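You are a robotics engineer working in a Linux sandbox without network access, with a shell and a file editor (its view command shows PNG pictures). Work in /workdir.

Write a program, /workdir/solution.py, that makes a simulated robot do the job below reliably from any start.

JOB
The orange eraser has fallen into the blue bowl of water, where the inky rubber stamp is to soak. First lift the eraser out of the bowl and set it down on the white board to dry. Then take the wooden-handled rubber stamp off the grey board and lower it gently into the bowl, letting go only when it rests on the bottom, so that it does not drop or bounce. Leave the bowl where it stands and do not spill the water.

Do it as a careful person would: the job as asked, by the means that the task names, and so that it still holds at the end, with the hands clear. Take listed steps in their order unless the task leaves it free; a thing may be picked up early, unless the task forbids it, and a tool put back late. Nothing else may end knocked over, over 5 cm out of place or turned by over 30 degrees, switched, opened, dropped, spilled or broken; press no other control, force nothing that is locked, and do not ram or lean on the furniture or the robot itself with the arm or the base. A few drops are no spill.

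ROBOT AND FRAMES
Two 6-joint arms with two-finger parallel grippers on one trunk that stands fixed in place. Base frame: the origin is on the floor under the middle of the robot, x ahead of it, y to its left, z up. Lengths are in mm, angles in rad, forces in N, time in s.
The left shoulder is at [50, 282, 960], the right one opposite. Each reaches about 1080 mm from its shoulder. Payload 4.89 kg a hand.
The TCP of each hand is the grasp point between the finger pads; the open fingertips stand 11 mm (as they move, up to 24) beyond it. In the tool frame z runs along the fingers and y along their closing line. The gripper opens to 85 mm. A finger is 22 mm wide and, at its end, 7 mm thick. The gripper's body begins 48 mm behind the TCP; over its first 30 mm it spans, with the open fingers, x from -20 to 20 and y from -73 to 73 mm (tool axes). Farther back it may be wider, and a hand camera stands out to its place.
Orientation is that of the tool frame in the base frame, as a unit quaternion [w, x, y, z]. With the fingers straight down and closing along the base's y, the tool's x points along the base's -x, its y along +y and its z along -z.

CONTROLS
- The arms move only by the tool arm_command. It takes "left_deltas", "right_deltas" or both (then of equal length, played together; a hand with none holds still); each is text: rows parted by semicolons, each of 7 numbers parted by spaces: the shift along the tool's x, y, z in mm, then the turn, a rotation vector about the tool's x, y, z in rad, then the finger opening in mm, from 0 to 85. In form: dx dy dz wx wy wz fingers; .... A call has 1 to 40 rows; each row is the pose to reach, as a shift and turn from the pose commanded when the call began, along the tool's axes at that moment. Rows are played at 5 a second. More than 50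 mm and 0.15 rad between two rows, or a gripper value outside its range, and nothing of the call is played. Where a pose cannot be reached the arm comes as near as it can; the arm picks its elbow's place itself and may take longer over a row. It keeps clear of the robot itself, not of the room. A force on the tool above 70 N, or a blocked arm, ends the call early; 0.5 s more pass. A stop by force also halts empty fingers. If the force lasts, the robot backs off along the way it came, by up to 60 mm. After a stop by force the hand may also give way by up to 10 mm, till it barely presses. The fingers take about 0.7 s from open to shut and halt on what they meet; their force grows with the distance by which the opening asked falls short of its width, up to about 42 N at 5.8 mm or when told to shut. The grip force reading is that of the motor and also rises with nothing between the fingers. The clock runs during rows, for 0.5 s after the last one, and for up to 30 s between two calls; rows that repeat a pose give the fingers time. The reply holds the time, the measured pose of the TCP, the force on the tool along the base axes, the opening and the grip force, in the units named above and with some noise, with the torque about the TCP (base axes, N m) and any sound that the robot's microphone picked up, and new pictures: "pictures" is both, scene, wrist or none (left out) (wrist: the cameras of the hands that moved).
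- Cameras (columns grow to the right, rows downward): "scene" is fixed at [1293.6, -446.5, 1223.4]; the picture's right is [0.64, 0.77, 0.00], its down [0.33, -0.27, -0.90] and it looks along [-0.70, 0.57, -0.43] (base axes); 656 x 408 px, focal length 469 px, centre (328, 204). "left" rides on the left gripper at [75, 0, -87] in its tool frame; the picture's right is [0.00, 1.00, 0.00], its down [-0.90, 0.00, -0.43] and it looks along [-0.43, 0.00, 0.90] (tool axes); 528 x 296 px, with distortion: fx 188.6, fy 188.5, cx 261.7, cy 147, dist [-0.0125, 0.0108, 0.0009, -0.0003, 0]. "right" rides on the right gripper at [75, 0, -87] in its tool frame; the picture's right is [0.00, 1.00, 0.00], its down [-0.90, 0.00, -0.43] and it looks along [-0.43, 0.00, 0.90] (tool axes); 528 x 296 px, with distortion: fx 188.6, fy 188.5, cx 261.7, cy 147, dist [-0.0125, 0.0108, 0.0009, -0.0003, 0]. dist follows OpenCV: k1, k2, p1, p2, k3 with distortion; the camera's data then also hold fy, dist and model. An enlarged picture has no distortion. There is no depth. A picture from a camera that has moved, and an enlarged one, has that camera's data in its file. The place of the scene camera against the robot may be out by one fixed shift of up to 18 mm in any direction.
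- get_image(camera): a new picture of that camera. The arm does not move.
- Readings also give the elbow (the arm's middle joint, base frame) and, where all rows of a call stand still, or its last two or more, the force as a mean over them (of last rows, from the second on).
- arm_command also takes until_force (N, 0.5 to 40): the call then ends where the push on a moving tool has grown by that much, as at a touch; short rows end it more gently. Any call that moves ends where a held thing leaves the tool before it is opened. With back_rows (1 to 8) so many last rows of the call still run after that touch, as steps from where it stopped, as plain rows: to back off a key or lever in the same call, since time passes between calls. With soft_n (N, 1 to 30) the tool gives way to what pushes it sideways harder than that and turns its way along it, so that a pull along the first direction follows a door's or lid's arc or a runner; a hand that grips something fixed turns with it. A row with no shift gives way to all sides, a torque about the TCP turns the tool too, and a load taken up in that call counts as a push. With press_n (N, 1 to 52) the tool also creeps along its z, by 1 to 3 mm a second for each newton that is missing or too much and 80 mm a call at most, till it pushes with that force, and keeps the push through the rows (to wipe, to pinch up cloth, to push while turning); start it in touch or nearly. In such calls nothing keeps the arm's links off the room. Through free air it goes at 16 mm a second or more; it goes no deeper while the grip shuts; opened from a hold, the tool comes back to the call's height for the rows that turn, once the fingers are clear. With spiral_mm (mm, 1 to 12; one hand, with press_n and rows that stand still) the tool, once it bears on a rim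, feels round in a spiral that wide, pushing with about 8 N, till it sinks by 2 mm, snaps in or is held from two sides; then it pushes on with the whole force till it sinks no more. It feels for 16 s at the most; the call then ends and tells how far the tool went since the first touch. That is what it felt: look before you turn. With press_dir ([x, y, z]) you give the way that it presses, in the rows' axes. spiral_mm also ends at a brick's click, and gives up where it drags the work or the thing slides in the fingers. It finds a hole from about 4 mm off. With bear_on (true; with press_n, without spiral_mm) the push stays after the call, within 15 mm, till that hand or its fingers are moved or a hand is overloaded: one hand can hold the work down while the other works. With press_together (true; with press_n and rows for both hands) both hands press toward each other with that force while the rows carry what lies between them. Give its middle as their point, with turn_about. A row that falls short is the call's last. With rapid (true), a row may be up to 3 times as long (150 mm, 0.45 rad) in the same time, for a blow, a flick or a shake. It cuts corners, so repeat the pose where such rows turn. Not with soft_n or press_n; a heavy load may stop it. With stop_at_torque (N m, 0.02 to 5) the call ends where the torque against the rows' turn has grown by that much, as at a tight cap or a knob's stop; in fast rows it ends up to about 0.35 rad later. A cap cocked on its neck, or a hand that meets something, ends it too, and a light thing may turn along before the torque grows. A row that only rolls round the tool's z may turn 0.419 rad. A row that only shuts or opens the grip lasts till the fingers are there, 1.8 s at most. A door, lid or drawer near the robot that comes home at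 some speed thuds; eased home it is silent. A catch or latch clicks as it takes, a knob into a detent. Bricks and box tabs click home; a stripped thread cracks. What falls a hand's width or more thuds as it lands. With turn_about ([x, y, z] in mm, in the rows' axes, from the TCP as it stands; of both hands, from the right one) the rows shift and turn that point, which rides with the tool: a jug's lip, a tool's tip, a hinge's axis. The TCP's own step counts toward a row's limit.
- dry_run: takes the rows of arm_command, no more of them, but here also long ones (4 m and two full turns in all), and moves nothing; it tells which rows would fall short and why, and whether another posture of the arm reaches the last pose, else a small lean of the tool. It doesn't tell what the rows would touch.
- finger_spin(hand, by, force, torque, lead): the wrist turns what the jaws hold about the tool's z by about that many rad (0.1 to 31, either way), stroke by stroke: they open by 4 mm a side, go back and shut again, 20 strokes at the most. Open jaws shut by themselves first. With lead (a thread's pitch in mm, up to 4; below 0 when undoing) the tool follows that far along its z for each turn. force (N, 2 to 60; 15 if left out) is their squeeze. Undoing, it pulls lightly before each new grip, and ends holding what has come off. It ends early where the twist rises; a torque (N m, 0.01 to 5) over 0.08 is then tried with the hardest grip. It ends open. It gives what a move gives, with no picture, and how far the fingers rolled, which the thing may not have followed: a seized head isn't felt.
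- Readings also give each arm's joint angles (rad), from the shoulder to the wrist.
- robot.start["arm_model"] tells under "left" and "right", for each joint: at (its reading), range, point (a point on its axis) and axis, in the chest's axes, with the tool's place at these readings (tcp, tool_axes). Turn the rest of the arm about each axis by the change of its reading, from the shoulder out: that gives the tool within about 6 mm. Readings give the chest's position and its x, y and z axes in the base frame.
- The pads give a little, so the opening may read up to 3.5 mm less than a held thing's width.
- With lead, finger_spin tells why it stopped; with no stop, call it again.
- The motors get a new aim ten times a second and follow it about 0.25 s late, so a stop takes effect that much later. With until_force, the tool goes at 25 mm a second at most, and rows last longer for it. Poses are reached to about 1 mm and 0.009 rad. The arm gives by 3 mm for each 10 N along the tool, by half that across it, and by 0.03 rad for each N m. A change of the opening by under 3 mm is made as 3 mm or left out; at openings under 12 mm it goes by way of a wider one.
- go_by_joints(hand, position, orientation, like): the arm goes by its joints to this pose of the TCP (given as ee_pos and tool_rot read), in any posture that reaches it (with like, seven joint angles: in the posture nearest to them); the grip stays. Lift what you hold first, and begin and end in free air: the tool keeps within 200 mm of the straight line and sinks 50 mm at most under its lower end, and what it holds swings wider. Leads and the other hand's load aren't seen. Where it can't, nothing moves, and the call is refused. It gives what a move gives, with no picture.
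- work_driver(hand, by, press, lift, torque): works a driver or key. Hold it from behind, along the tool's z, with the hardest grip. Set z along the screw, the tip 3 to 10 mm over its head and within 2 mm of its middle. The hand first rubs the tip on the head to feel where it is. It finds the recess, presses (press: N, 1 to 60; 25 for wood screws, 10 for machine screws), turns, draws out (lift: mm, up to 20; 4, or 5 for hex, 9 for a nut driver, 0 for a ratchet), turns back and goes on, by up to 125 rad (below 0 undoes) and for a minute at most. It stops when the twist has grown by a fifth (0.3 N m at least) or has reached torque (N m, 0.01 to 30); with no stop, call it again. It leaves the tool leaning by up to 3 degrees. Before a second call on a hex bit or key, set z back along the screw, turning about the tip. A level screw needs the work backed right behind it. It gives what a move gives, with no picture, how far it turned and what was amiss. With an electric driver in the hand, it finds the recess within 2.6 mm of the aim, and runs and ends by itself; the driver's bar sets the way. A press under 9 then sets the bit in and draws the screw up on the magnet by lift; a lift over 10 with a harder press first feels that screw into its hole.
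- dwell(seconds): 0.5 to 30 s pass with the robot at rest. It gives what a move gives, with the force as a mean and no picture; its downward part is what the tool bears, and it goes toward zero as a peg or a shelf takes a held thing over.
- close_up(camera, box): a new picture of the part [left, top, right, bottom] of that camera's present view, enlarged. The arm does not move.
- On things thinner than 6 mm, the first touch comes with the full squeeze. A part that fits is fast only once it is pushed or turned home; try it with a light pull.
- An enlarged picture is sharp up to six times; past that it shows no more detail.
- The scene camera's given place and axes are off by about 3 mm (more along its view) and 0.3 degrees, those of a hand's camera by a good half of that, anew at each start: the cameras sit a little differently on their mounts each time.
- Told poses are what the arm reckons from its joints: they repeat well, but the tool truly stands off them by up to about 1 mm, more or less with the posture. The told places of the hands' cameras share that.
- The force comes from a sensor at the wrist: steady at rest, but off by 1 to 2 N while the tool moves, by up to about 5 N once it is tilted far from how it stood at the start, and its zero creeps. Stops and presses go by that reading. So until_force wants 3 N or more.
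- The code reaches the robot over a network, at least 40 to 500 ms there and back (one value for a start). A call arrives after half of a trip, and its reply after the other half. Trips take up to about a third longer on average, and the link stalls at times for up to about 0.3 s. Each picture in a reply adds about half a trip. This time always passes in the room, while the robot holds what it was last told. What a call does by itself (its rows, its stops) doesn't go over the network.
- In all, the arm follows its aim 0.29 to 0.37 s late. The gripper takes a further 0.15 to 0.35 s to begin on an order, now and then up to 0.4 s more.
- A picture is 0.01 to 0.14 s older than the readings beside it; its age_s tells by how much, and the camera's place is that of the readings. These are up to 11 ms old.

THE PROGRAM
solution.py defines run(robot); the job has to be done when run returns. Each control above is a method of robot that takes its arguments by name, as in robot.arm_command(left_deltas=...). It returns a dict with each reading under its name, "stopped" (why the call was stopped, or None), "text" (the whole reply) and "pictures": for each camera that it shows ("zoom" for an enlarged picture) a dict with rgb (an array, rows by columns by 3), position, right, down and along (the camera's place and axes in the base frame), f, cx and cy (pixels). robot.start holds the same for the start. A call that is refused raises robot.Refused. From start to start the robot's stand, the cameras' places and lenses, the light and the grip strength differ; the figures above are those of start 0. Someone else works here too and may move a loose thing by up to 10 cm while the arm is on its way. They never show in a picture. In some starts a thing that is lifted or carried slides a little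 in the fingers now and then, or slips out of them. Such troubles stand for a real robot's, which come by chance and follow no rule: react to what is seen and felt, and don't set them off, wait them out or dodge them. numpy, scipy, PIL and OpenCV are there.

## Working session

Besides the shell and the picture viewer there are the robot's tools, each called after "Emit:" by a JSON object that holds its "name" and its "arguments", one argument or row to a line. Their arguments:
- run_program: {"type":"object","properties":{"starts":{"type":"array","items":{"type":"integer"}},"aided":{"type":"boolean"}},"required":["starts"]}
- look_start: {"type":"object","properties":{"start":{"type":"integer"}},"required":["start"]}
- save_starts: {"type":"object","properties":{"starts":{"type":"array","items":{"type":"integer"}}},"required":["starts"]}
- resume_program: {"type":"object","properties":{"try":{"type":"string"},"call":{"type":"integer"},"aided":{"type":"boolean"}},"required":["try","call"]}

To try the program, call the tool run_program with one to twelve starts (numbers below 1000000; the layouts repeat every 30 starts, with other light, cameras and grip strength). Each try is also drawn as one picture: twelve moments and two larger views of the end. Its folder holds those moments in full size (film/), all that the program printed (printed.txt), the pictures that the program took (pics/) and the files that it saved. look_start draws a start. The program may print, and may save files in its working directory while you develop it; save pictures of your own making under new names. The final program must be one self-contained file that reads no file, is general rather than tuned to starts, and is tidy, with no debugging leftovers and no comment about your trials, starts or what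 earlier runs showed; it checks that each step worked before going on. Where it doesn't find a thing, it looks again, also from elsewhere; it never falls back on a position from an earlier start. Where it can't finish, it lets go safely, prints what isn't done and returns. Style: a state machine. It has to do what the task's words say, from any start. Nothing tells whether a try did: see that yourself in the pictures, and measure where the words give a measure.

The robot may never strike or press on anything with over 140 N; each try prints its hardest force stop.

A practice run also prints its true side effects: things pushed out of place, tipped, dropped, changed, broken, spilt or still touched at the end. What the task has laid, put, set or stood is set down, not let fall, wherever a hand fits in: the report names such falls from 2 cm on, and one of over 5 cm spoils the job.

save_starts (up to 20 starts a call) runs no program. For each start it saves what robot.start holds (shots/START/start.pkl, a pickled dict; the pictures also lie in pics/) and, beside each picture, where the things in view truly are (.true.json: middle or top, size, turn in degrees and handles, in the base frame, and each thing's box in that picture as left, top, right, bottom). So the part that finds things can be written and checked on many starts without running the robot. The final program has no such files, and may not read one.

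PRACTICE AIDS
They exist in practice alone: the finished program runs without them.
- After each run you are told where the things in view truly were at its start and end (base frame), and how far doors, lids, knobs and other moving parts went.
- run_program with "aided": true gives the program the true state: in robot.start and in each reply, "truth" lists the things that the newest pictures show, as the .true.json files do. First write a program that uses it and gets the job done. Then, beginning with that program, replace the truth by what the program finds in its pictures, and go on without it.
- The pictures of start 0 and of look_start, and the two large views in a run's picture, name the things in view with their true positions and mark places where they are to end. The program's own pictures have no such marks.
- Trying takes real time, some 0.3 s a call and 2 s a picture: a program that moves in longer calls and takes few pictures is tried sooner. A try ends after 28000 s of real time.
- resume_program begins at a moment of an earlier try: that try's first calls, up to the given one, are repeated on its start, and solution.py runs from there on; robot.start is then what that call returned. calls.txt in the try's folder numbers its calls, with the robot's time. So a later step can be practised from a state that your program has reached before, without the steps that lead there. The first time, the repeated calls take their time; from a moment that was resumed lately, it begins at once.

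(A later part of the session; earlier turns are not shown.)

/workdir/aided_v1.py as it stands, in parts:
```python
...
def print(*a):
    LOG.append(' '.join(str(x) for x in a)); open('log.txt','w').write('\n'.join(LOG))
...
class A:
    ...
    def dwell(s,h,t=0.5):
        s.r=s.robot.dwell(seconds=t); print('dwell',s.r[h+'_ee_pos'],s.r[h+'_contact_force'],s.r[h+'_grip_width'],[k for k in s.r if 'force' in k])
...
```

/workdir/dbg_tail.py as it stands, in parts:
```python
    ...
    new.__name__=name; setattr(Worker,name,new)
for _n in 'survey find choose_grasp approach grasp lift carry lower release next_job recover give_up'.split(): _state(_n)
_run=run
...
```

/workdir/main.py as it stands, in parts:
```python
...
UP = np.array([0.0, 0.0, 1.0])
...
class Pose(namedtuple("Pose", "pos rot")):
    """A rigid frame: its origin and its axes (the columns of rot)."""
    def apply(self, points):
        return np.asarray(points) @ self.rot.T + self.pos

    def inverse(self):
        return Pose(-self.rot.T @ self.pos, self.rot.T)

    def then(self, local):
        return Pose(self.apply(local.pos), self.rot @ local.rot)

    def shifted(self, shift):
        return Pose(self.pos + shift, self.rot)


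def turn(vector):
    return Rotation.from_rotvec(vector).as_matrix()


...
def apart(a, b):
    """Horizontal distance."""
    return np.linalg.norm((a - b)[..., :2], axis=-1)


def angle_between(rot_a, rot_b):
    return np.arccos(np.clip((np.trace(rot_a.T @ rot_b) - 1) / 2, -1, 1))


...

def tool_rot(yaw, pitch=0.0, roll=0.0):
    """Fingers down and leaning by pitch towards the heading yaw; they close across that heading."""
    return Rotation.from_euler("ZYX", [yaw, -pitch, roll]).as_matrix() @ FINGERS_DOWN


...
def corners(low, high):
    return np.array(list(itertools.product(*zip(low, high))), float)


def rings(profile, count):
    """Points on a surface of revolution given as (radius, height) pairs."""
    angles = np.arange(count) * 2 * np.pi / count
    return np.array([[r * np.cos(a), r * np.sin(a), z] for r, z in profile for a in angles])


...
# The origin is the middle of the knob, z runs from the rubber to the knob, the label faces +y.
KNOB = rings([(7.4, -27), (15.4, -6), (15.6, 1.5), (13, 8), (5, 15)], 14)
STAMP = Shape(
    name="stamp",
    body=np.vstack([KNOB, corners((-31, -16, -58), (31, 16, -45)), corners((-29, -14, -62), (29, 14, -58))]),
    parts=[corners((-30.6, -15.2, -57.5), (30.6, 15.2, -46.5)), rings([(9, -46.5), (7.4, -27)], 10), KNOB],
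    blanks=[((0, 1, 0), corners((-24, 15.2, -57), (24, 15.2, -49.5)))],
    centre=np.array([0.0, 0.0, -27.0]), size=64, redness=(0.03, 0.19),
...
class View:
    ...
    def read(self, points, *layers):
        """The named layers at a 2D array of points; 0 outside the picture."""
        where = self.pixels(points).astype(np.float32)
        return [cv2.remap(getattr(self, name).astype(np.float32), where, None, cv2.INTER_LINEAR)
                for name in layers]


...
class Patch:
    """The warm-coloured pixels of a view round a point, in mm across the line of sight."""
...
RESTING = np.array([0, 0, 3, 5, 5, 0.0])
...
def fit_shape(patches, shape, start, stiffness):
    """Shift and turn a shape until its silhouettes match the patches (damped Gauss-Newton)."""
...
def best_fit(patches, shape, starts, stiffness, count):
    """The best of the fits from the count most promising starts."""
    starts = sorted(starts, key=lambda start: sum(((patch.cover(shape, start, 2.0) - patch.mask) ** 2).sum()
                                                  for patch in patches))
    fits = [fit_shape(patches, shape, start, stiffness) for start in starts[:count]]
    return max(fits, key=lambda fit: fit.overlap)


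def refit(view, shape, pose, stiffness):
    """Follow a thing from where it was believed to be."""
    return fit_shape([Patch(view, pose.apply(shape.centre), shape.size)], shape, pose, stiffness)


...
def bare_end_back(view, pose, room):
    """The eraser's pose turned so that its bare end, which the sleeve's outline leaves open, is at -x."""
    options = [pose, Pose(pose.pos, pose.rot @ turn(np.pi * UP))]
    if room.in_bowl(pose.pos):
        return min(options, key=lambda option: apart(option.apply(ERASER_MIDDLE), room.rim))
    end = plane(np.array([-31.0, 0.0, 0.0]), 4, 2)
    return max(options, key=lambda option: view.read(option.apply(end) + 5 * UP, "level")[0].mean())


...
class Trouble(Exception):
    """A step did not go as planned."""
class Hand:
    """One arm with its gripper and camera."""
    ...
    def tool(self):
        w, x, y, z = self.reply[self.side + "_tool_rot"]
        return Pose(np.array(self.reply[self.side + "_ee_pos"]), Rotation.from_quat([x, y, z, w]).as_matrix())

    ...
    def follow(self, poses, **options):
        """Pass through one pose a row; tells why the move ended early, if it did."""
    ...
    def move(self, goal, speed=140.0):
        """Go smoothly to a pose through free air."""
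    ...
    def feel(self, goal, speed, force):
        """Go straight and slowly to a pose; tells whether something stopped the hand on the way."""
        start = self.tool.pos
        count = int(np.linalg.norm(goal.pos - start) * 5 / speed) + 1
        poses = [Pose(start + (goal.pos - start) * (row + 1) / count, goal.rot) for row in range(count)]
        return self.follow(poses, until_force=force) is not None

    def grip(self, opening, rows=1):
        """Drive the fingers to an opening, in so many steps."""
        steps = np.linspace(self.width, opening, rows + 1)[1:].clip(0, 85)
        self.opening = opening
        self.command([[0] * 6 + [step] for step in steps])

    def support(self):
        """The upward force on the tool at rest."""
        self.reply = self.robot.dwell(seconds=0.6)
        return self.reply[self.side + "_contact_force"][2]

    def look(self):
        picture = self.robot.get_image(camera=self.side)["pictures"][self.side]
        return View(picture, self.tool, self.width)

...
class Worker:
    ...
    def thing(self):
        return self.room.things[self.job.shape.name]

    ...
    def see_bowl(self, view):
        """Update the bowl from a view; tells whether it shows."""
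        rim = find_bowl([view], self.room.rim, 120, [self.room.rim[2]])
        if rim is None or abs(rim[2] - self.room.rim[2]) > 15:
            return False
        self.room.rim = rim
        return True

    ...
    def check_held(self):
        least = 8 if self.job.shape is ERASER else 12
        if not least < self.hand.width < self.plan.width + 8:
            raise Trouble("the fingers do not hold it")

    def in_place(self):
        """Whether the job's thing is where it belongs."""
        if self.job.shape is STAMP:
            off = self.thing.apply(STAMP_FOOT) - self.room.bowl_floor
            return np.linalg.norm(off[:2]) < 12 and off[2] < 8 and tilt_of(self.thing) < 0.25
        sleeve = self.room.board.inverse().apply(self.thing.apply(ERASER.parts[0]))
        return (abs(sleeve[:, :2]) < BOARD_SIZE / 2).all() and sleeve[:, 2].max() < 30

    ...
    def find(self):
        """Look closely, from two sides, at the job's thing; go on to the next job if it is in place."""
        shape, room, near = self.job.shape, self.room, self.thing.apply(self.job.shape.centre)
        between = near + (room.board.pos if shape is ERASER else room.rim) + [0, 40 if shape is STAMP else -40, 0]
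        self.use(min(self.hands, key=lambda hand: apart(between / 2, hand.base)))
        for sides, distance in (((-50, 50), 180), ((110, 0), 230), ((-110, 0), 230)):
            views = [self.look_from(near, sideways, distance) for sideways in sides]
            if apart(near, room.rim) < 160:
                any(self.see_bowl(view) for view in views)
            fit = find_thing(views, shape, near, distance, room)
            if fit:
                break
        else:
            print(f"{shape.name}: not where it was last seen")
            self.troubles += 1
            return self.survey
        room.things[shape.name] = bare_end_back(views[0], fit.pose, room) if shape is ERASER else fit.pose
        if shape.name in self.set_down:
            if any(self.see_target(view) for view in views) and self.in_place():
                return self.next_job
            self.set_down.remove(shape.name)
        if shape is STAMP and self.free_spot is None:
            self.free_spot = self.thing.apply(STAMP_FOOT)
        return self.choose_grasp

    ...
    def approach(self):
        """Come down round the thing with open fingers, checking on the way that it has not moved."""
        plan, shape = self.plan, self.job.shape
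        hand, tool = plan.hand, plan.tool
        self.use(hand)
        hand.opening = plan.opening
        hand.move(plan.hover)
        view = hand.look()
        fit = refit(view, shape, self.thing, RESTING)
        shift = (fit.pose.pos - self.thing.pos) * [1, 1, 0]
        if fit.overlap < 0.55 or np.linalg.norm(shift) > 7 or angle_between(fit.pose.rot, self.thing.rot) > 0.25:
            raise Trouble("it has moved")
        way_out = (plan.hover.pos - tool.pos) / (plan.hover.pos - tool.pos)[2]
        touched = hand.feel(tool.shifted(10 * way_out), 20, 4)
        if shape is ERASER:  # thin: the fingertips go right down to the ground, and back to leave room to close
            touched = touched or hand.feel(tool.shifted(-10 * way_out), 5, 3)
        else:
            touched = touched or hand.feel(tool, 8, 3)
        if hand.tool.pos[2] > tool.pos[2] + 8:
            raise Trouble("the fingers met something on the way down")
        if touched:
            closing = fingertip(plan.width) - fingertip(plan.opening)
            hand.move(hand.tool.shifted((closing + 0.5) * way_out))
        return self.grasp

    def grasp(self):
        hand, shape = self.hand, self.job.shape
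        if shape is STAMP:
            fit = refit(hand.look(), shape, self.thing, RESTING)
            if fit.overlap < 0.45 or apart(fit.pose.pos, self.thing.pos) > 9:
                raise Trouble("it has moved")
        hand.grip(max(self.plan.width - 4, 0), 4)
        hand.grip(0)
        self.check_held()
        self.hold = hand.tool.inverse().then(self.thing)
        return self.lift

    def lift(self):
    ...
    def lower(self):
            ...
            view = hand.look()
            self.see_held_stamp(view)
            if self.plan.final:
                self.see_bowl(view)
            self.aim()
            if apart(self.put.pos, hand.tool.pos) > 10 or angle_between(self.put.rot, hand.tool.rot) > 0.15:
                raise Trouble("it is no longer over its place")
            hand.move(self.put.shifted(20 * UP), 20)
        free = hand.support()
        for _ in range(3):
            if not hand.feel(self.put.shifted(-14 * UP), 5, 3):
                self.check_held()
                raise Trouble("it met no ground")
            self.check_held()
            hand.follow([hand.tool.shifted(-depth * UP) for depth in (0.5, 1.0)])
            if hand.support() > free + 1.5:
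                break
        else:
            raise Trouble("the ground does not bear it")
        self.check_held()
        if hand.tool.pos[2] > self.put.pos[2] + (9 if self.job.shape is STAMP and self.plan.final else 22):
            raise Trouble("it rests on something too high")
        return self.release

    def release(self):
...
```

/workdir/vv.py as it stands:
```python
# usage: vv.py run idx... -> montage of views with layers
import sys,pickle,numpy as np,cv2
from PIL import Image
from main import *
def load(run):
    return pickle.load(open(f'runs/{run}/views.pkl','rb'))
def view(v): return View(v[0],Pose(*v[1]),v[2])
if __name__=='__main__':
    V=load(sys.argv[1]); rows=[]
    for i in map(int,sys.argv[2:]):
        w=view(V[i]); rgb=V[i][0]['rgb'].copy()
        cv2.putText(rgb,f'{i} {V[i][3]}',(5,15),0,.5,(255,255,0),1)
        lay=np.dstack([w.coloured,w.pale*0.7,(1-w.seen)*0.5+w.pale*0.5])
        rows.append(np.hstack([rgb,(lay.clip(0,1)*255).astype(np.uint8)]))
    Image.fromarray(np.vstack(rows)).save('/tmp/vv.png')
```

View /tmp/vv.png

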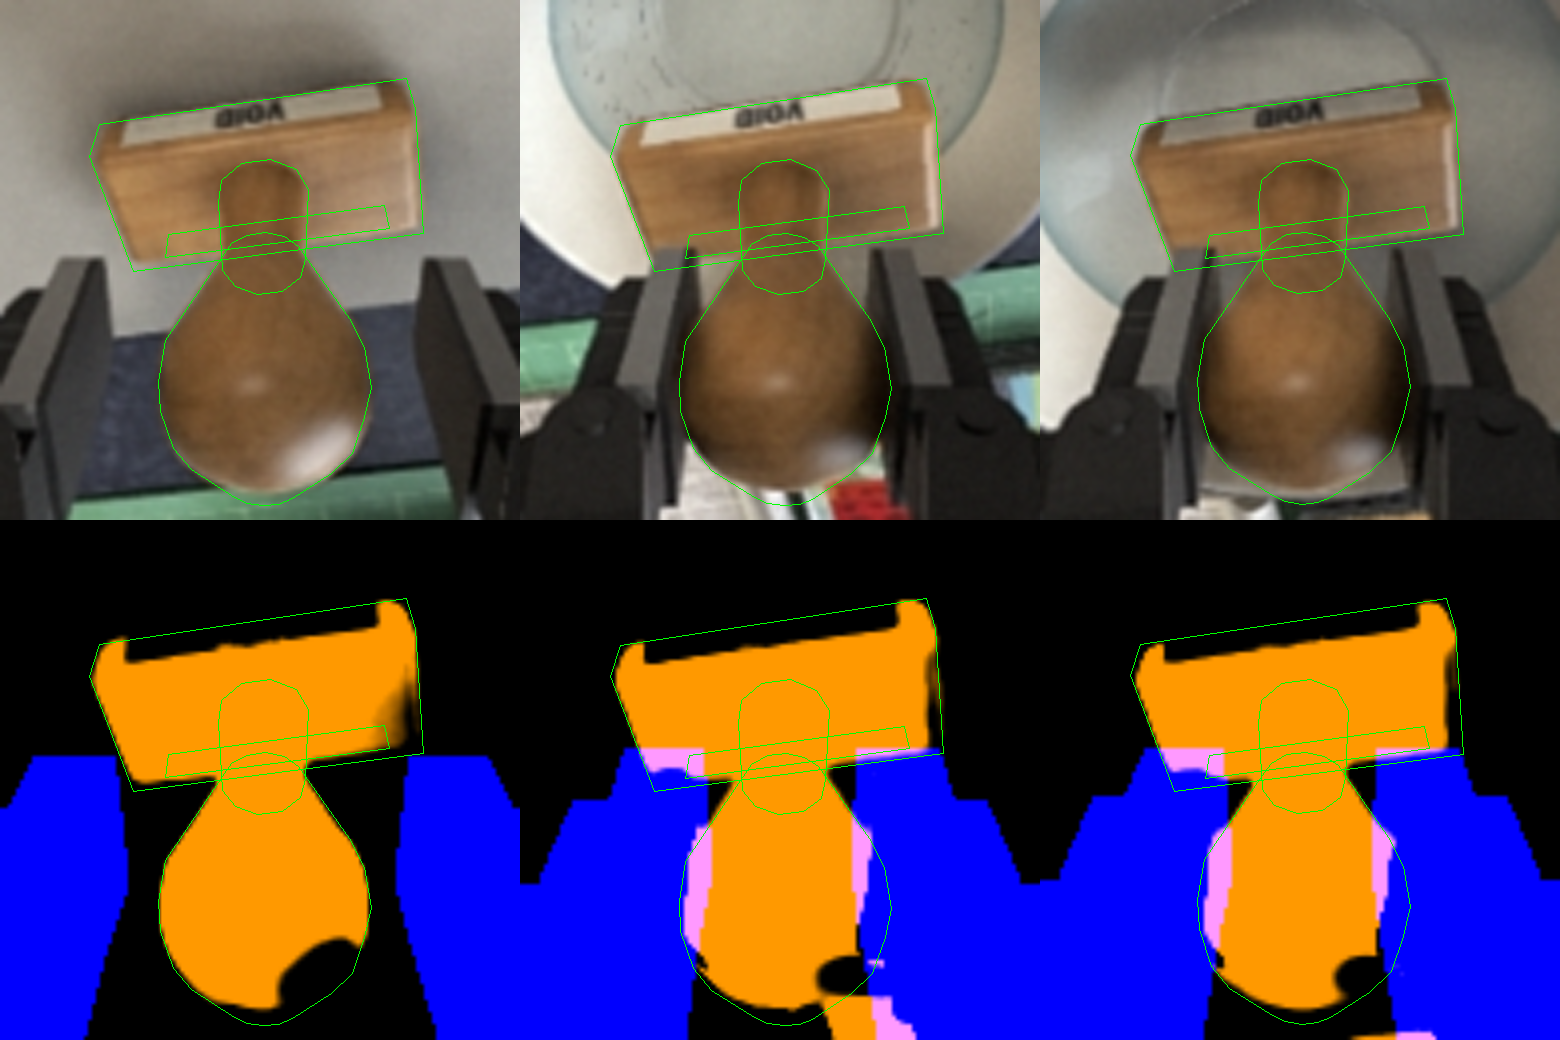

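```bash
cd /workdir && sed -n 40,62p runs/007_start2/calls.txt | cut -c1-150; cp main.py main_v2.py
cat > exp_tail.py <<'E'

def run(robot):
    hand=Hand(robot,'left'); hand.opening=0
    r=robot.get_image(camera='left'); st=[t for t in r['truth'] if 'stamp' in t['name']][0]
    print(st, hand.tool.pos)
    base=hand.tool.shifted(np.array([895,0,0])-np.array(st['centre'])*[1,1,0]); base=Pose(np.array([*base.pos[:2],838.]),base.rot)
    hand.move(Pose(np.array([*base.pos[:2],hand.tool.pos[2]]),base.rot)); hand.move(base,25)
    f0=np.array(robot.dwell(seconds=0.6)['left_mean force'])
    for d in [(0,0),(2,0),(4,0),(6,0),(8,0),(-2,0),(-4,0),(-6,0),(0,2),(0,4),(0,-2),(0,-4),(3,3),(-3,-3)]:
        top=base.shifted(np.array([*d,0]))
        hand.move(top); hand.feel(top.shifted(-14*UP),5,3)
        a=hand.tool.pos.copy()
        hand.follow([hand.tool.shifted(-depth * UP) for depth in (0.5, 1.0)])
        hand.support(); print(d,a.round(1),hand.tool.pos.round(1),(np.array(hand.reply['left_mean force'])-f0).round(1),hand.reply['left_wrist_torque'])
        hand.move(top)
E
cat main.py exp_tail.py > solution.py
```

```text
40 91.7 s arm_command
41 91.8 s get_image
42 95.0 s arm_command
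43 96.6 s arm_command
44 99.9 s arm_command
45 104.1 s arm_command
46 104.1 s get_image
47 105.4 s arm_command
48 108.7 s arm_command
49 108.8 s get_image
50 110.0 s arm_command
51 111.2 s dwell
52 117.0 s arm_command
53 118.2 s arm_command
54 119.3 s dwell
55 121.7 s arm_command
56 123.6 s arm_command
57 125.3 s arm_command
58 125.4 s get_image
59 127.2 s arm_command
60 127.2 s get_image
61 133.3 s arm_command
62 133.4 s get_image
```

Emit:
{"name": "resume_program", "arguments": {
  "try": "007_start2",
  "call": 45,
  "aided": true
}}

```text
start 2: the program ran to its end; ended at 211 s after 74 calls; force stops 0; side effects: stamp is still touched; picture: runs/008_start2/film.png
truly, at the start (base frame, mm): white mount board top [895.0, -200.0, 762.0], turned -90.0 degrees; rubber stamp middle [895.0, 220.0, 801.0], turned -90.0 degrees; bowl of water middle [895.0, 0.0, 794.0], turned -90.0 degrees
truly, at the end (base frame, mm): eraser middle [896.0, -199.0, 768.0], turned -90.0 degrees; white mount board top [895.0, -200.0, 762.0], turned -90.0 degrees; rubber stamp middle [892.0, -3.0, 815.0], turned -90.0 degrees; bowl of water middle [895.0, 0.0, 794.0], turned -90.0 degrees; white mount board middle [895.0, -200.0, 761.0], turned -90.0 degrees; grey mount board middle [895.0, 220.0, 761.0], turned -90.0 degrees; cap of the green marker middle [1076.0, 209.0, 790.0], turned -179.0 degrees; cap of the blue marker middle [1094.0, 210.0, 790.0], turned 0.0 degrees; cap of the orange marker middle [1112.0, 210.0, 790.0], turned 1.0 degrees; tuck flap of the marker box middle [1160.0, 162.0, 788.0], turned to 94.0 degrees (shut 0.0, open 90.0); cap of the purple marker middle [1132.0, 210.0, 790.0], turned -179.0 degrees; painted red card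 middle [1200.0, 82.0, 782.0], its own corners [[1128.0, 181.0, 781.0], [1130.0, -19.0, 781.0], [1272.0, -18.0, 781.0], [1270.0, 182.0, 781.0]], 100% lying open; lid of the marker box middle [1160.0, 179.0, 784.0], turned to 74.0 degrees (shut 0.0, open 180.0); quilt page of the glue book middle [1207.0, 87.0, 781.0], turned to -0.0 degrees (shut 0.0, open 180.0); second page of the glue book middle [1207.0, 87.0, 780.0], turned to -0.0 degrees (shut 0.0, open 180.0); green marker middle [1075.0, 260.0, 789.0], turned -179.0 degrees
truly, parts that move: lid of the marker box turns from 0 (shut) to 180 (open) degrees: 74 at the start, 74 to 74 on the way, 74 at the end; quilt page of the glue book turns from 0 (shut) to 180 (open) degrees: -0 at the start, -0 to -0 on the way, -0 at the end; second page of the glue book turns from 0 (shut) to 180 (open) degrees: -0 at the start, -0 to -0 on the way, -0 at the end; front half of the glue book turns from 180 (shut) to 0 (open) degrees: -0 at the start, -0 to -0 on the way, -0 at the end; tuck flap of the marker box turns from 0 (shut) to 90 (open) degrees: 94 at the start, 94 to 94 on the way, 94 at the end; third page of the glue book turns from 0 (shut) to 180 (open) degrees: -0 at the start, -0 to -0 on the way, -0 at the end
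{'name': 'rubber stamp', 'centre': [894.0, 1.0, 883.0], 'size': [62.0, 32.0, 78.0], 'yaw': -90.0, 'tilt': 0, 'foot_top_z': [844.0, 922.0], 'handles': [[894.0, 1.0, 905.0]]} [8.93e+02 8.00e-01 9.06e+02]
(0, 0) [ 8.938e+02 -1.000e-01  8.294e+02] [ 8.937e+02 -1.000e-01  8.294e+02] [-0.2  0.4  2.9] [0.02, 0.06, 0.0]
(2, 0) [ 8.96e+02 -7.00e-01  8.30e+02] [ 8.959e+02 -7.000e-01  8.299e+02] [-1.2  0.3  2.3] [0.04, -0.01, 0.0]
(4, 0) [ 8.975e+02 -5.000e-01  8.306e+02] [ 8.974e+02 -6.000e-01  8.305e+02] [-0.8  0.1  2.8] [0.04, 0.06, 0.01]
(6, 0) [ 9.000e+02 -7.000e-01  8.325e+02] [ 8.999e+02 -7.000e-01  8.324e+02] [-0.5  0.4  2.8] [-0.01, 0.11, -0.01]
(8, 0) [ 9.015e+02 -8.000e-01  8.327e+02] [ 9.024e+02 -6.000e-01  8.332e+02] [-1.4  0.1  3. ] [-0.1, 0.13, -0.02]
(-2, 0) [ 8.920e+02 -4.000e-01  8.298e+02] [ 8.920e+02 -5.000e-01  8.297e+02] [ 0.6 -0.5  2.6] [0.0, 0.1, -0.02]
(-4, 0) [ 8.908e+02 -4.000e-01  8.301e+02] [ 8.908e+02 -5.000e-01  8.300e+02] [ 0.6 -0.5  2.8] [0.02, 0.09, -0.02]
(-6, 0) [ 8.880e+02 -4.000e-01  8.312e+02] [ 8.880e+02 -4.000e-01  8.312e+02] [ 0.1 -0.4  2.9] [0.05, 0.07, 0.0]
(0, 2) [893.8   1.7 830.9] [894.    1.4 830.6] [-0.1 -0.9  2. ] [0.06, 0.14, 0.0]
(0, 4) [894.2   3.3 832.8] [893.7   3.3 832.6] [-0.5 -0.8  2.6] [0.02, 0.14, -0.01]
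(0, -2) [893.6  -2.3 830.4] [893.6  -2.1 830.3] [-0.3  0.7  2.5] [0.05, 0.1, 0.01]
(0, -4) [894.2  -4.  832.6] [894.   -3.7 831.4] [-1.1  1.2  2.1] [-0.04, 0.1, -0.04]
(3, 3) [896.7   2.8 833.3] [896.5   2.5 832.9] [-1.  -0.8  2.6] [0.02, 0.05, 0.01]
(-3, -3) [891.   -2.6 831.7] [891.1  -2.5 831.4] [-0.4  0.8  1.5] [-0.02, 0.02, 0.0]
```

```bash
cd /workdir && cat > exp_tail.py <<'E'

def run(robot):
    np.set_printoptions(suppress=True)
    hand=Hand(robot,'left'); hand.opening=0
    def true():
        r=robot.get_image(camera='left'); st=[t for t in r['truth'] if 'stamp' in t['name']][0]
        return st
    rot=hand.tool.rot
    for d,tilt in [((3,0),0),((0,3),0),((-4,0),0),((0,0),3),((0,0),-3),((3,3),0),((0,0),5),((-5.5,0),0),((0,0),-7),((0,0),10)]:
        st=true()
        foot=np.array([*st['centre'][:2],st['foot_top_z'][0]])
        hold=Pose(foot,np.eye(3)).inverse().then(hand.tool)
        top=Pose(np.array([895+d[0],d[1],777.]),turn([0,np.radians(tilt),0])).then(hold)
        hand.move(Pose(np.array([*top.pos[:2],hand.tool.pos[2]]),top.rot)); hand.move(top,25)
        hand.feel(top.shifted(-14*UP),5,3)
        hand.follow([hand.tool.shifted(-depth * UP) for depth in (0.5, 1.0)])
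        a=true()
        hand.grip(53,6); robot.dwell(seconds=3)
        b=true(); print(d,tilt,hand.tool.pos.round(1),a['centre'],a['tilt'],'->',b['centre'],b['tilt'],b['yaw'])
        if b['tilt']>20: return
        hand.move(Pose(np.array(b['handles'][0])+[-.4,-.5,0.3],rot))
        hand.grip(27,4); hand.grip(0); hand.move(hand.tool.shifted(9*UP),20)
E
cat main.py exp_tail.py > solution.py
```

```text
(no output)
```

Emit:
{"name": "resume_program", "arguments": {
  "try": "007_start2",
  "call": 45,
  "aided": true
}}

```text
start 2: the program ran to its end; ended at 306 s after 130 calls; force stops 0; side effects: stamp is still touched; picture: runs/009_start2/film.png
truly, at the start (base frame, mm): white mount board top [895.0, -200.0, 762.0], turned -90.0 degrees; rubber stamp middle [895.0, 220.0, 801.0], turned -90.0 degrees; bowl of water middle [895.0, 0.0, 794.0], turned -90.0 degrees
truly, at the end (base frame, mm): eraser middle [896.0, -199.0, 768.0], turned -90.0 degrees; white mount board top [895.0, -200.0, 762.0], turned -90.0 degrees; rubber stamp middle [895.0, 2.0, 818.0], turned -91.0 degrees; bowl of water middle [895.0, 0.0, 794.0], turned -90.0 degrees; white mount board middle [895.0, -200.0, 761.0], turned -90.0 degrees; grey mount board middle [895.0, 220.0, 761.0], turned -90.0 degrees; cap of the green marker middle [1076.0, 209.0, 790.0], turned -179.0 degrees; cap of the blue marker middle [1094.0, 210.0, 790.0], turned 0.0 degrees; cap of the orange marker middle [1112.0, 210.0, 790.0], turned 1.0 degrees; cap of the purple marker middle [1132.0, 210.0, 790.0], turned -179.0 degrees; painted red card middle [1200.0, 82.0, 782.0], its own corners [[1128.0, 181.0, 781.0], [1130.0, -19.0, 781.0], [1272.0, -18.0, 781.0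], [1270.0, 182.0, 781.0]], 100% lying open; lid of the marker box middle [1160.0, 179.0, 784.0], turned to 74.0 degrees (shut 0.0, open 180.0); quilt page of the glue book middle [1207.0, 87.0, 781.0], turned to -0.0 degrees (shut 0.0, open 180.0); second page of the glue book middle [1207.0, 87.0, 780.0], turned to -0.0 degrees (shut 0.0, open 180.0); third page of the glue book middle [1207.0, 87.0, 779.0], turned to -0.0 degrees (shut 0.0, open 180.0); green marker middle [1075.0, 260.0, 789.0], turned -179.0 degrees
truly, parts that move: tuck flap of the marker box turns from 0 (shut) to 90 (open) degrees: 94 at the start, 94 to 94 on the way, 94 at the end; lid of the marker box turns from 0 (shut) to 180 (open) degrees: 74 at the start, 74 to 74 on the way, 74 at the end; quilt page of the glue book turns from 0 (shut) to 180 (open) degrees: -0 at the start, -0 to -0 on the way, -0 at the end; third page of the glue book turns from 0 (shut) to 180 (open) degrees: -0 at the start, -0 to -0 on the way, -0 at the end; second page of the glue book turns from 0 (shut) to 180 (open) degrees: -0 at the start, -0 to -0 on the way, -0 at the end
(3, 0) 0 [897.   -0.6 829. ] [898.0, 0.0, 808.0] 0 -> [897.0, 0.0, 807.0] 2 -90.0
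(0, 3) 0 [893.8   2.  830.2] [895.0, 2.0, 808.0] 2 -> [895.0, 1.0, 807.0] 1 -90.0
(-4, 0) 0 [891.1  -0.6 828.1] [892.0, 0.0, 808.0] 1 -> [893.0, 0.0, 807.0] 1 -90.0
(0, 0) 3 [897.3  -0.9 829.3] [896.0, 0.0, 808.0] 4 -> [894.0, 0.0, 807.0] 0 -90.0
(0, 0) -3 [892.1   0.1 829.3] [893.0, 0.0, 808.0] 3 -> [895.0, 0.0, 807.0] 0 -90.0
(3, 3) 0 [897.4   2.5 831.6] [898.0, 3.0, 811.0] 0 -> [895.0, 0.0, 807.0] 0 -92.0
(0, 0) 5 [900.5  -1.  829.6] [899.0, 0.0, 808.0] 5 -> [895.0, 0.0, 807.0] 0 -92.0
(-5.5, 0) 0 [888.7   0.1 829.6] [890.0, 0.0, 809.0] 0 -> [892.0, 0.0, 808.0] 3 -92.0
(0, 0) -7 [887.9  -0.6 828.6] [891.0, 0.0, 808.0] 4 -> [894.0, 0.0, 807.0] 0 -92.0
(0, 0) 10 [897.9   0.8 836.6] [895.0, 2.0, 814.0] 7 -> [894.0, 1.0, 808.0] 9 -92.0
```

```bash
cd /workdir && cat > exp_tail.py <<'E'

def run(robot):
    import pickle
    np.set_printoptions(suppress=True)
    L=Hand(robot,'left'); L.opening=0; R=Hand(robot,'right')
    out=[]
    def shot(cam,point,r=45):
        rep=robot.get_image(camera=cam); p=rep['pictures'][cam]
        st=[t for t in rep['truth'] if 'stamp' in t['name']][0]
        loc=np.array([p[k] for k in ('right','down','along')])@(np.array(st['centre'])-p['position'])
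        u,v=loc[:2]/loc[2]*p['f']+[p['cx'],p['cy']]; h=r*1.3*p['f']/loc[2]
        z=robot.close_up(camera=cam,box=[int(u-h),int(v-h),int(u+h),int(v+h)])['pictures']['zoom']
        out.append((z,st))
    L.move(L.tool.shifted(np.array([-100,150,0])))
    L.move(L.tool.shifted(np.array([0,70,-75])),40)
    L.move(Pose(np.array([800,220,830.]),L.tool.rot)); L.feel(L.tool.shifted(-12*UP),5,3); L.grip(85,6); L.move(L.tool.shifted(100*UP))
    shot('scene',None)
    for pitch,d in ((1.0,120),(1.3,150)):
        rot=tool_rot(0,pitch); L.move(Pose(np.array([800,220,815])-rot@[-10,0,d],rot),80)
        shot('left',None)
    pickle.dump(out,open('zooms.pkl','wb'))
E
cat main.py exp_tail.py > solution.py
```

```text
(no output)
```

Emit:
{"name": "resume_program", "arguments": {
  "try": "007_start2",
  "call": 45,
  "aided": true
}}

```text
start 2: the program ran to its end; ended at 124 s after 14 calls; force stops 0; side effects: none; picture: runs/010_start2/film.png
truly, at the start (base frame, mm): white mount board top [895.0, -200.0, 762.0], turned -90.0 degrees; rubber stamp middle [895.0, 220.0, 801.0], turned -90.0 degrees; bowl of water middle [895.0, 0.0, 794.0], turned -90.0 degrees
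truly, at the end (base frame, mm): eraser middle [896.0, -199.0, 768.0], turned -90.0 degrees; white mount board top [895.0, -200.0, 762.0], turned -90.0 degrees; rubber stamp middle [801.0, 220.0, 799.0], turned -90.0 degrees; bowl of water middle [895.0, 0.0, 794.0], turned -90.0 degrees; grey mount board middle [895.0, 220.0, 761.0], turned -90.0 degrees; blue marker middle [1093.0, 261.0, 790.0], turned 0.0 degrees
truly, parts that move: tuck flap of the marker box turns from 0 (shut) to 90 (open) degrees: 94 at the start, 94 to 94 on the way, 94 at the end; lid of the marker box turns from 0 (shut) to 180 (open) degrees: 74 at the start, 74 to 74 on the way, 74 at the end; quilt page of the glue book turns from 0 (shut) to 180 (open) degrees: -0 at the start, -0 to -0 on the way, -0 at the end; third page of the glue book turns from 0 (shut) to 180 (open) degrees: -0 at the start, -0 to -0 on the way, -0 at the end
```

```bash
cd /workdir && cat > ov2.py <<'E'
from vv import *
Z=pickle.load(open('runs/010_start2/zooms.pkl','rb')); ims=[]
for z,st in Z:
    print(st,z['rgb'].shape)
    A=np.array([z[k] for k in ('right','down','along')]); 
    pose=Pose(np.array(st['centre'])+[0,0,23],turn(np.pi/2*UP))
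    k=600/z['rgb'].shape[0]; im=cv2.resize(z['rgb'],(int(z['rgb'].shape[1]*k),600),interpolation=cv2.INTER_CUBIC)
    for part in STAMP.parts+[f for _,f in STAMP.blanks]+[corners((-29, -14, -62), (29, 14, -58))]:
        l=(pose.apply(part)-z['position'])@A.T; p=((l[:,:2]/l[:,2:]*z['f']+[z['cx'],z['cy']])*k).round().astype(np.int32)
        cv2.polylines(im,[cv2.convexHull(p)],True,(0,255,0),1)
    ims.append(im)
Image.fromarray(np.hstack(ims)).save('/tmp/vv.png')
E
python3 ov2.py
```

```text
{'name': 'rubber stamp', 'centre': [801.0, 220.0, 799.0], 'size': [62.0, 32.0, 78.0], 'yaw': -90.0, 'tilt': 0, 'foot_top_z': [760.0, 838.0], 'handles': [[801.0, 220.0, 821.0]]} (408, 656, 3)
{'name': 'rubber stamp', 'centre': [801.0, 220.0, 799.0], 'size': [62.0, 32.0, 78.0], 'yaw': -90.0, 'tilt': 0, 'foot_top_z': [760.0, 838.0], 'handles': [[801.0, 220.0, 821.0]]} (296, 528, 3)
{'name': 'rubber stamp', 'centre': [801.0, 220.0, 799.0], 'size': [62.0, 32.0, 78.0], 'yaw': -90.0, 'tilt': 0, 'foot_top_z': [760.0, 838.0], 'handles': [[801.0, 220.0, 821.0]]} (296, 528, 3)
```

View /tmp/vv.png

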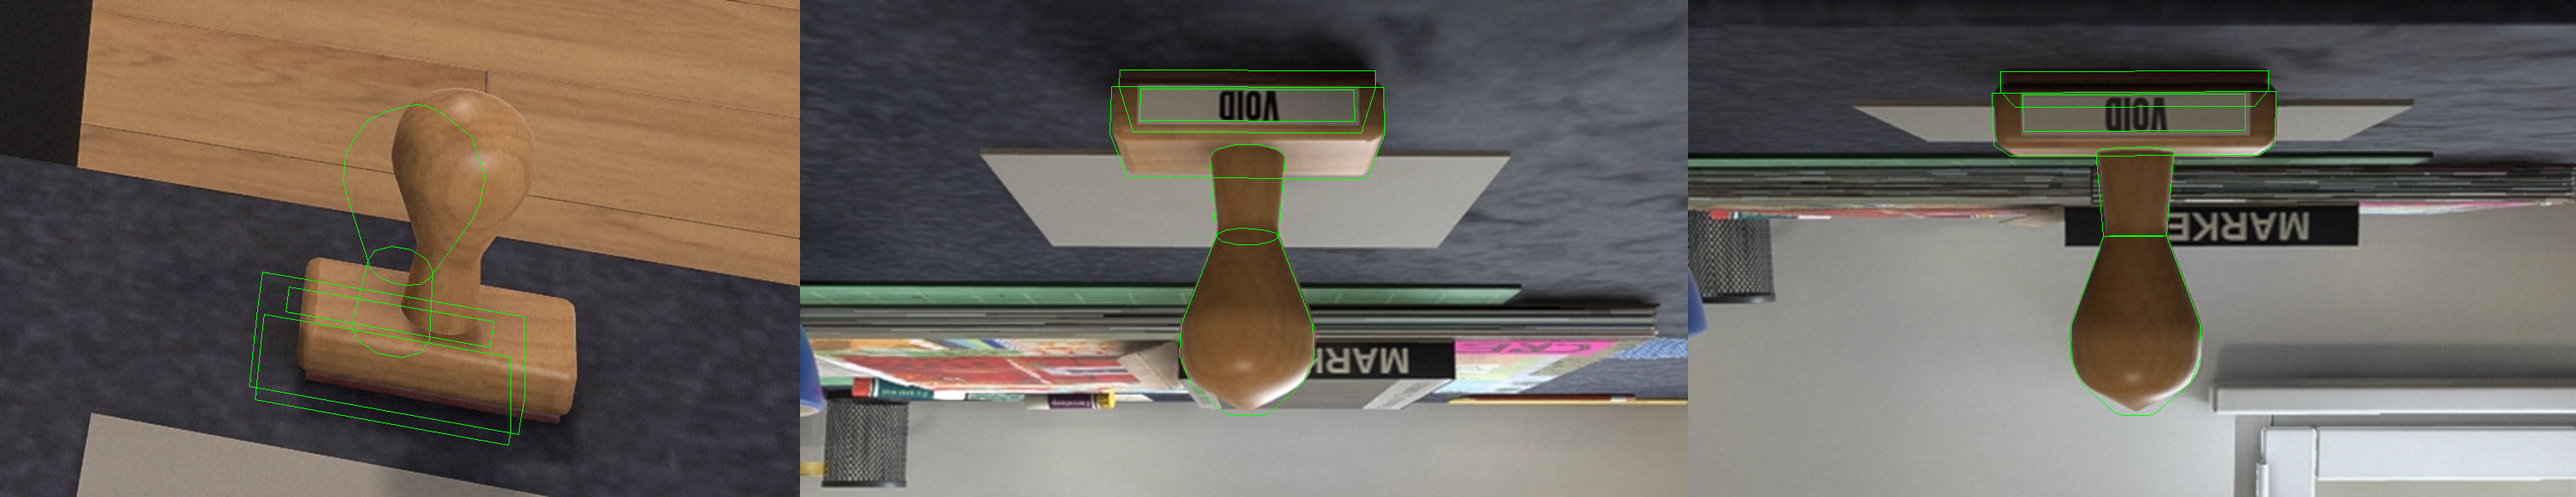

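```bash
cd /workdir && python3 - <<'E'
s=open('main.py').read()
def rep(a,b):
    global s
    assert s.count(a)==1,(s.count(a),a)
    s=s.replace(a,b)
rep("rings([(7.4, -27), (15.4, -6), (15.6, 1.5), (13, 8), (5, 15)], 14)","rings([(7.4, -27), (15.2, -6), (15.5, 1), (12.6, 7.5), (7.5, 12), (0.5, 15)], 14)")
rep("corners((-24, 15.2, -57), (24, 15.2, -49.5))","corners((-24.3, 15.2, -57.5), (24.3, 15.2, -49.2))")
rep('''    return fit_shape([Patch(view, pose.apply(shape.centre), shape.size)], shape, pose, stiffness)
''','''    starts = [pose, half_turned(pose)] if shape is STAMP else [pose]  # the label may have been out of sight
    return best_fit([Patch(view, pose.apply(shape.centre), shape.size)], shape, starts, stiffness, 2)
''')
rep("options = [pose, Pose(pose.pos, pose.rot @ turn(np.pi * UP))]","options = [pose, half_turned(pose)]")
rep('''def tool_rot(yaw,''','''def half_turned(pose):
    return Pose(pose.pos, pose.rot @ turn(np.pi * UP))


def tool_rot(yaw,''')
rep('''            if apart(near, room.rim) < 160:
                any(self.see_bowl(view) for view in views)
''','''            any(self.see_bowl(view) for view in sorted(views, key=lambda view: apart(view.origin, room.rim)))
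''')
rep('''        shift = (fit.pose.pos - self.thing.pos) * [1, 1, 0]
        if fit.overlap < 0.55 or np.linalg.norm(shift) > 7 or angle_between(fit.pose.rot, self.thing.rot) > 0.25:
            raise Trouble("it has moved")
''','''        if fit.overlap < 0.6:
            raise Trouble("it has moved")
        turned = min(angle_between(pose.rot, self.thing.rot) for pose in (fit.pose, half_turned(fit.pose)))
        shifted = apart(fit.pose.pos, self.thing.pos)
        self.room.things[shape.name] = fit.pose
        if shifted > 4 or turned > 0.15:
            self.see_bowl(view)
            return self.choose_grasp
''')
rep('''        self.hold = hand.tool.inverse().then(self.thing)
        return self.lift
''','''        pose = refit(hand.look(), shape, self.thing, RESTING).pose if shape is STAMP else self.thing
        self.hold = hand.tool.inverse().then(pose)
        return self.lift
''')
rep('''        free = hand.support()
        for _ in range(3):
            if not hand.feel(self.put.shifted(-14 * UP), 5, 3):
                self.check_held()
                raise Trouble("it met no ground")
            self.check_held()
            hand.follow([hand.tool.shifted(-depth * UP) for depth in (0.5, 1.0)])
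            if hand.support() > free + 1.5:
                break
        else:
            raise Trouble("the ground does not bear it")
        self.check_held()
        if hand.tool.pos[2] > self.put.pos[2] + (9 if self.job.shape is STAMP and self.plan.final else 22):
            raise Trouble("it rests on something too high")
        return self.release
''','''        self.touch_down(self.put)
        return self.centre if self.job.shape is STAMP and self.plan.final else self.release

    def centre(self):
        """The stamp stands safely only on the flat middle of the bottom: if it rests higher, feel for that."""
        hand = self.hand
        best = hand.tool
        if best.pos[2] > self.put.pos[2] + 1.5:
            length, width = best.then(self.hold).rot.T[:2] * [1, 1, 0]
            for step in (3 * width, -3 * width, 2 * length, -2 * length):
                for _ in range(4):
                    self.hop(best.shifted(step))
                    if hand.tool.pos[2] > best.pos[2] - 0.3:
                        break
                    best = hand.tool
            self.hop(best)
        if hand.tool.pos[2] > self.put.pos[2] + 9:
            raise Trouble("it rests on something above the bottom")
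        return self.release
''')
rep('''    def in_place(self):''','''    def touch_down(self, goal):
        """Lower the held thing slowly until the ground bears it, near the height of goal."""
        hand = self.hand
        free = hand.support()
        for _ in range(3):
            touched = hand.feel(goal.shifted(-14 * UP), 5, 3)
            self.check_held()
            if not touched:
                raise Trouble("it met no ground")
            hand.follow([hand.tool.shifted(-depth * UP) for depth in (0.5, 1.0)])
            if hand.support() > free + 1.5:
                self.check_held()
                return
        raise Trouble("the ground does not bear it")

    def hop(self, goal):
        """Lift the held thing a little and set it down again nearby."""
        self.hand.move(self.hand.tool.shifted(4 * UP), 20)
        self.hand.move(goal.shifted(5 * UP), 20)
        self.touch_down(goal)

    def in_place(self):''')
open('main.py','w').write(s)
E
sed -i "s/carry lower release/carry lower centre release/" dbg_tail.py; cat main.py dbg_tail.py > solution.py
```

```text
(no output)
```

Emit:
{"name": "run_program", "arguments": {
  "starts": [9,10,12],
  "aided": true
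}}

```text
start 9: the program ran to its end; ended at 153 s after 63 calls; force stops 0; side effects: none; picture: runs/011_start9/film.png
truly, at the start (base frame, mm): white mount board top [845.0, -250.0, 762.0], turned -90.0 degrees; rubber stamp middle [845.0, 170.0, 801.0], turned -90.0 degrees; bowl of water middle [845.0, -50.0, 794.0], turned -90.0 degrees; white mount board middle [845.0, -250.0, 761.0], turned -90.0 degrees; blue paper tape middle [865.0, -400.0, 767.0], turned -90.0 degrees
truly, at the end (base frame, mm): eraser middle [847.0, -252.0, 768.0], turned -90.0 degrees; white mount board top [846.0, -250.0, 762.0], turned -90.0 degrees; rubber stamp middle [844.0, -50.0, 807.0], turned -90.0 degrees; bowl of water middle [845.0, -50.0, 794.0], turned -90.0 degrees
truly, parts that move: tuck flap of the marker box turns from 0 (shut) to 90 (open) degrees: 94 at the start, 94 to 94 on the way, 94 at the end; lid of the marker box turns from 0 (shut) to 180 (open) degrees: 74 at the start, 74 to 74 on the way, 74 at the end; quilt page of the glue book turns from 0 (shut) to 180 (open) degrees: -0 at the start, -0 to -0 on the way, -0 at the end; second page of the glue book turns from 0 (shut) to 180 (open) degrees: -0 at the start, -0 to -0 on the way, -0 at the end; third page of the glue book turns from 0 (shut) to 180 (open) degrees: -0 at the start, -0 to -0 on the way, -0 at the end
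Done: the eraser lies on the white board and the stamp stands in the bowl.

start 10: the program ran to its end; ended at 175 s after 92 calls; force stops 0; side effects: none; picture: runs/011_start10/film.png
truly, at the start (base frame, mm): white mount board top [845.0, -150.0, 762.0], turned -90.0 degrees; rubber stamp middle [845.0, 270.0, 801.0], turned -90.0 degrees; bowl of water middle [845.0, 50.0, 794.0], turned -90.0 degrees
truly, at the end (base frame, mm): eraser middle [849.0, -152.0, 768.0], turned -90.0 degrees; white mount board top [845.0, -150.0, 762.0], turned -90.0 degrees; rubber stamp middle [846.0, 50.0, 807.0], turned -90.0 degrees; bowl of water middle [845.0, 50.0, 794.0], turned -90.0 degrees
truly, parts that move: tuck flap of the marker box turns from 0 (shut) to 90 (open) degrees: 94 at the start, 94 to 94 on the way, 94 at the end; lid of the marker box turns from 0 (shut) to 180 (open) degrees: 74 at the start, 74 to 74 on the way, 74 at the end; quilt page of the glue book turns from 0 (shut) to 180 (open) degrees: -0 at the start, -0 to -0 on the way, -0 at the end; second page of the glue book turns from 0 (shut) to 180 (open) degrees: -0 at the start, -0 to -0 on the way, -0 at the end; third page of the glue book turns from 0 (shut) to 180 (open) degrees: -0 at the start, -0 to -0 on the way, -0 at the end
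Done: the eraser lies on the white board and the stamp stands in the bowl.

start 12: the program ran to its end; ended at 134 s after 62 calls; force stops 0; side effects: none; picture: runs/011_start12/film.png
truly, at the start (base frame, mm): white mount board top [895.0, -200.0, 762.0], turned -90.0 degrees; rubber stamp middle [895.0, 220.0, 801.0], turned -90.0 degrees; bowl of water middle [895.0, 0.0, 794.0], turned -90.0 degrees
truly, at the end (base frame, mm): eraser middle [897.0, -201.0, 768.0], turned -91.0 degrees; white mount board top [895.0, -200.0, 762.0], turned -90.0 degrees; rubber stamp middle [894.0, 0.0, 807.0], turned -90.0 degrees; bowl of water middle [895.0, 0.0, 794.0], turned -90.0 degrees
truly, parts that move: tuck flap of the marker box turns from 0 (shut) to 90 (open) degrees: 94 at the start, 94 to 94 on the way, 94 at the end; lid of the marker box turns from 0 (shut) to 180 (open) degrees: 74 at the start, 74 to 74 on the way, 74 at the end; quilt page of the glue book turns from 0 (shut) to 180 (open) degrees: -0 at the start, -0 to -0 on the way, -0 at the end; second page of the glue book turns from 0 (shut) to 180 (open) degrees: -0 at the start, -0 to -0 on the way, -0 at the end; third page of the glue book turns from 0 (shut) to 180 (open) degrees: -0 at the start, -0 to -0 on the way, -0 at the end
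Done: the eraser lies on the white board and the stamp stands in the bowl.
```

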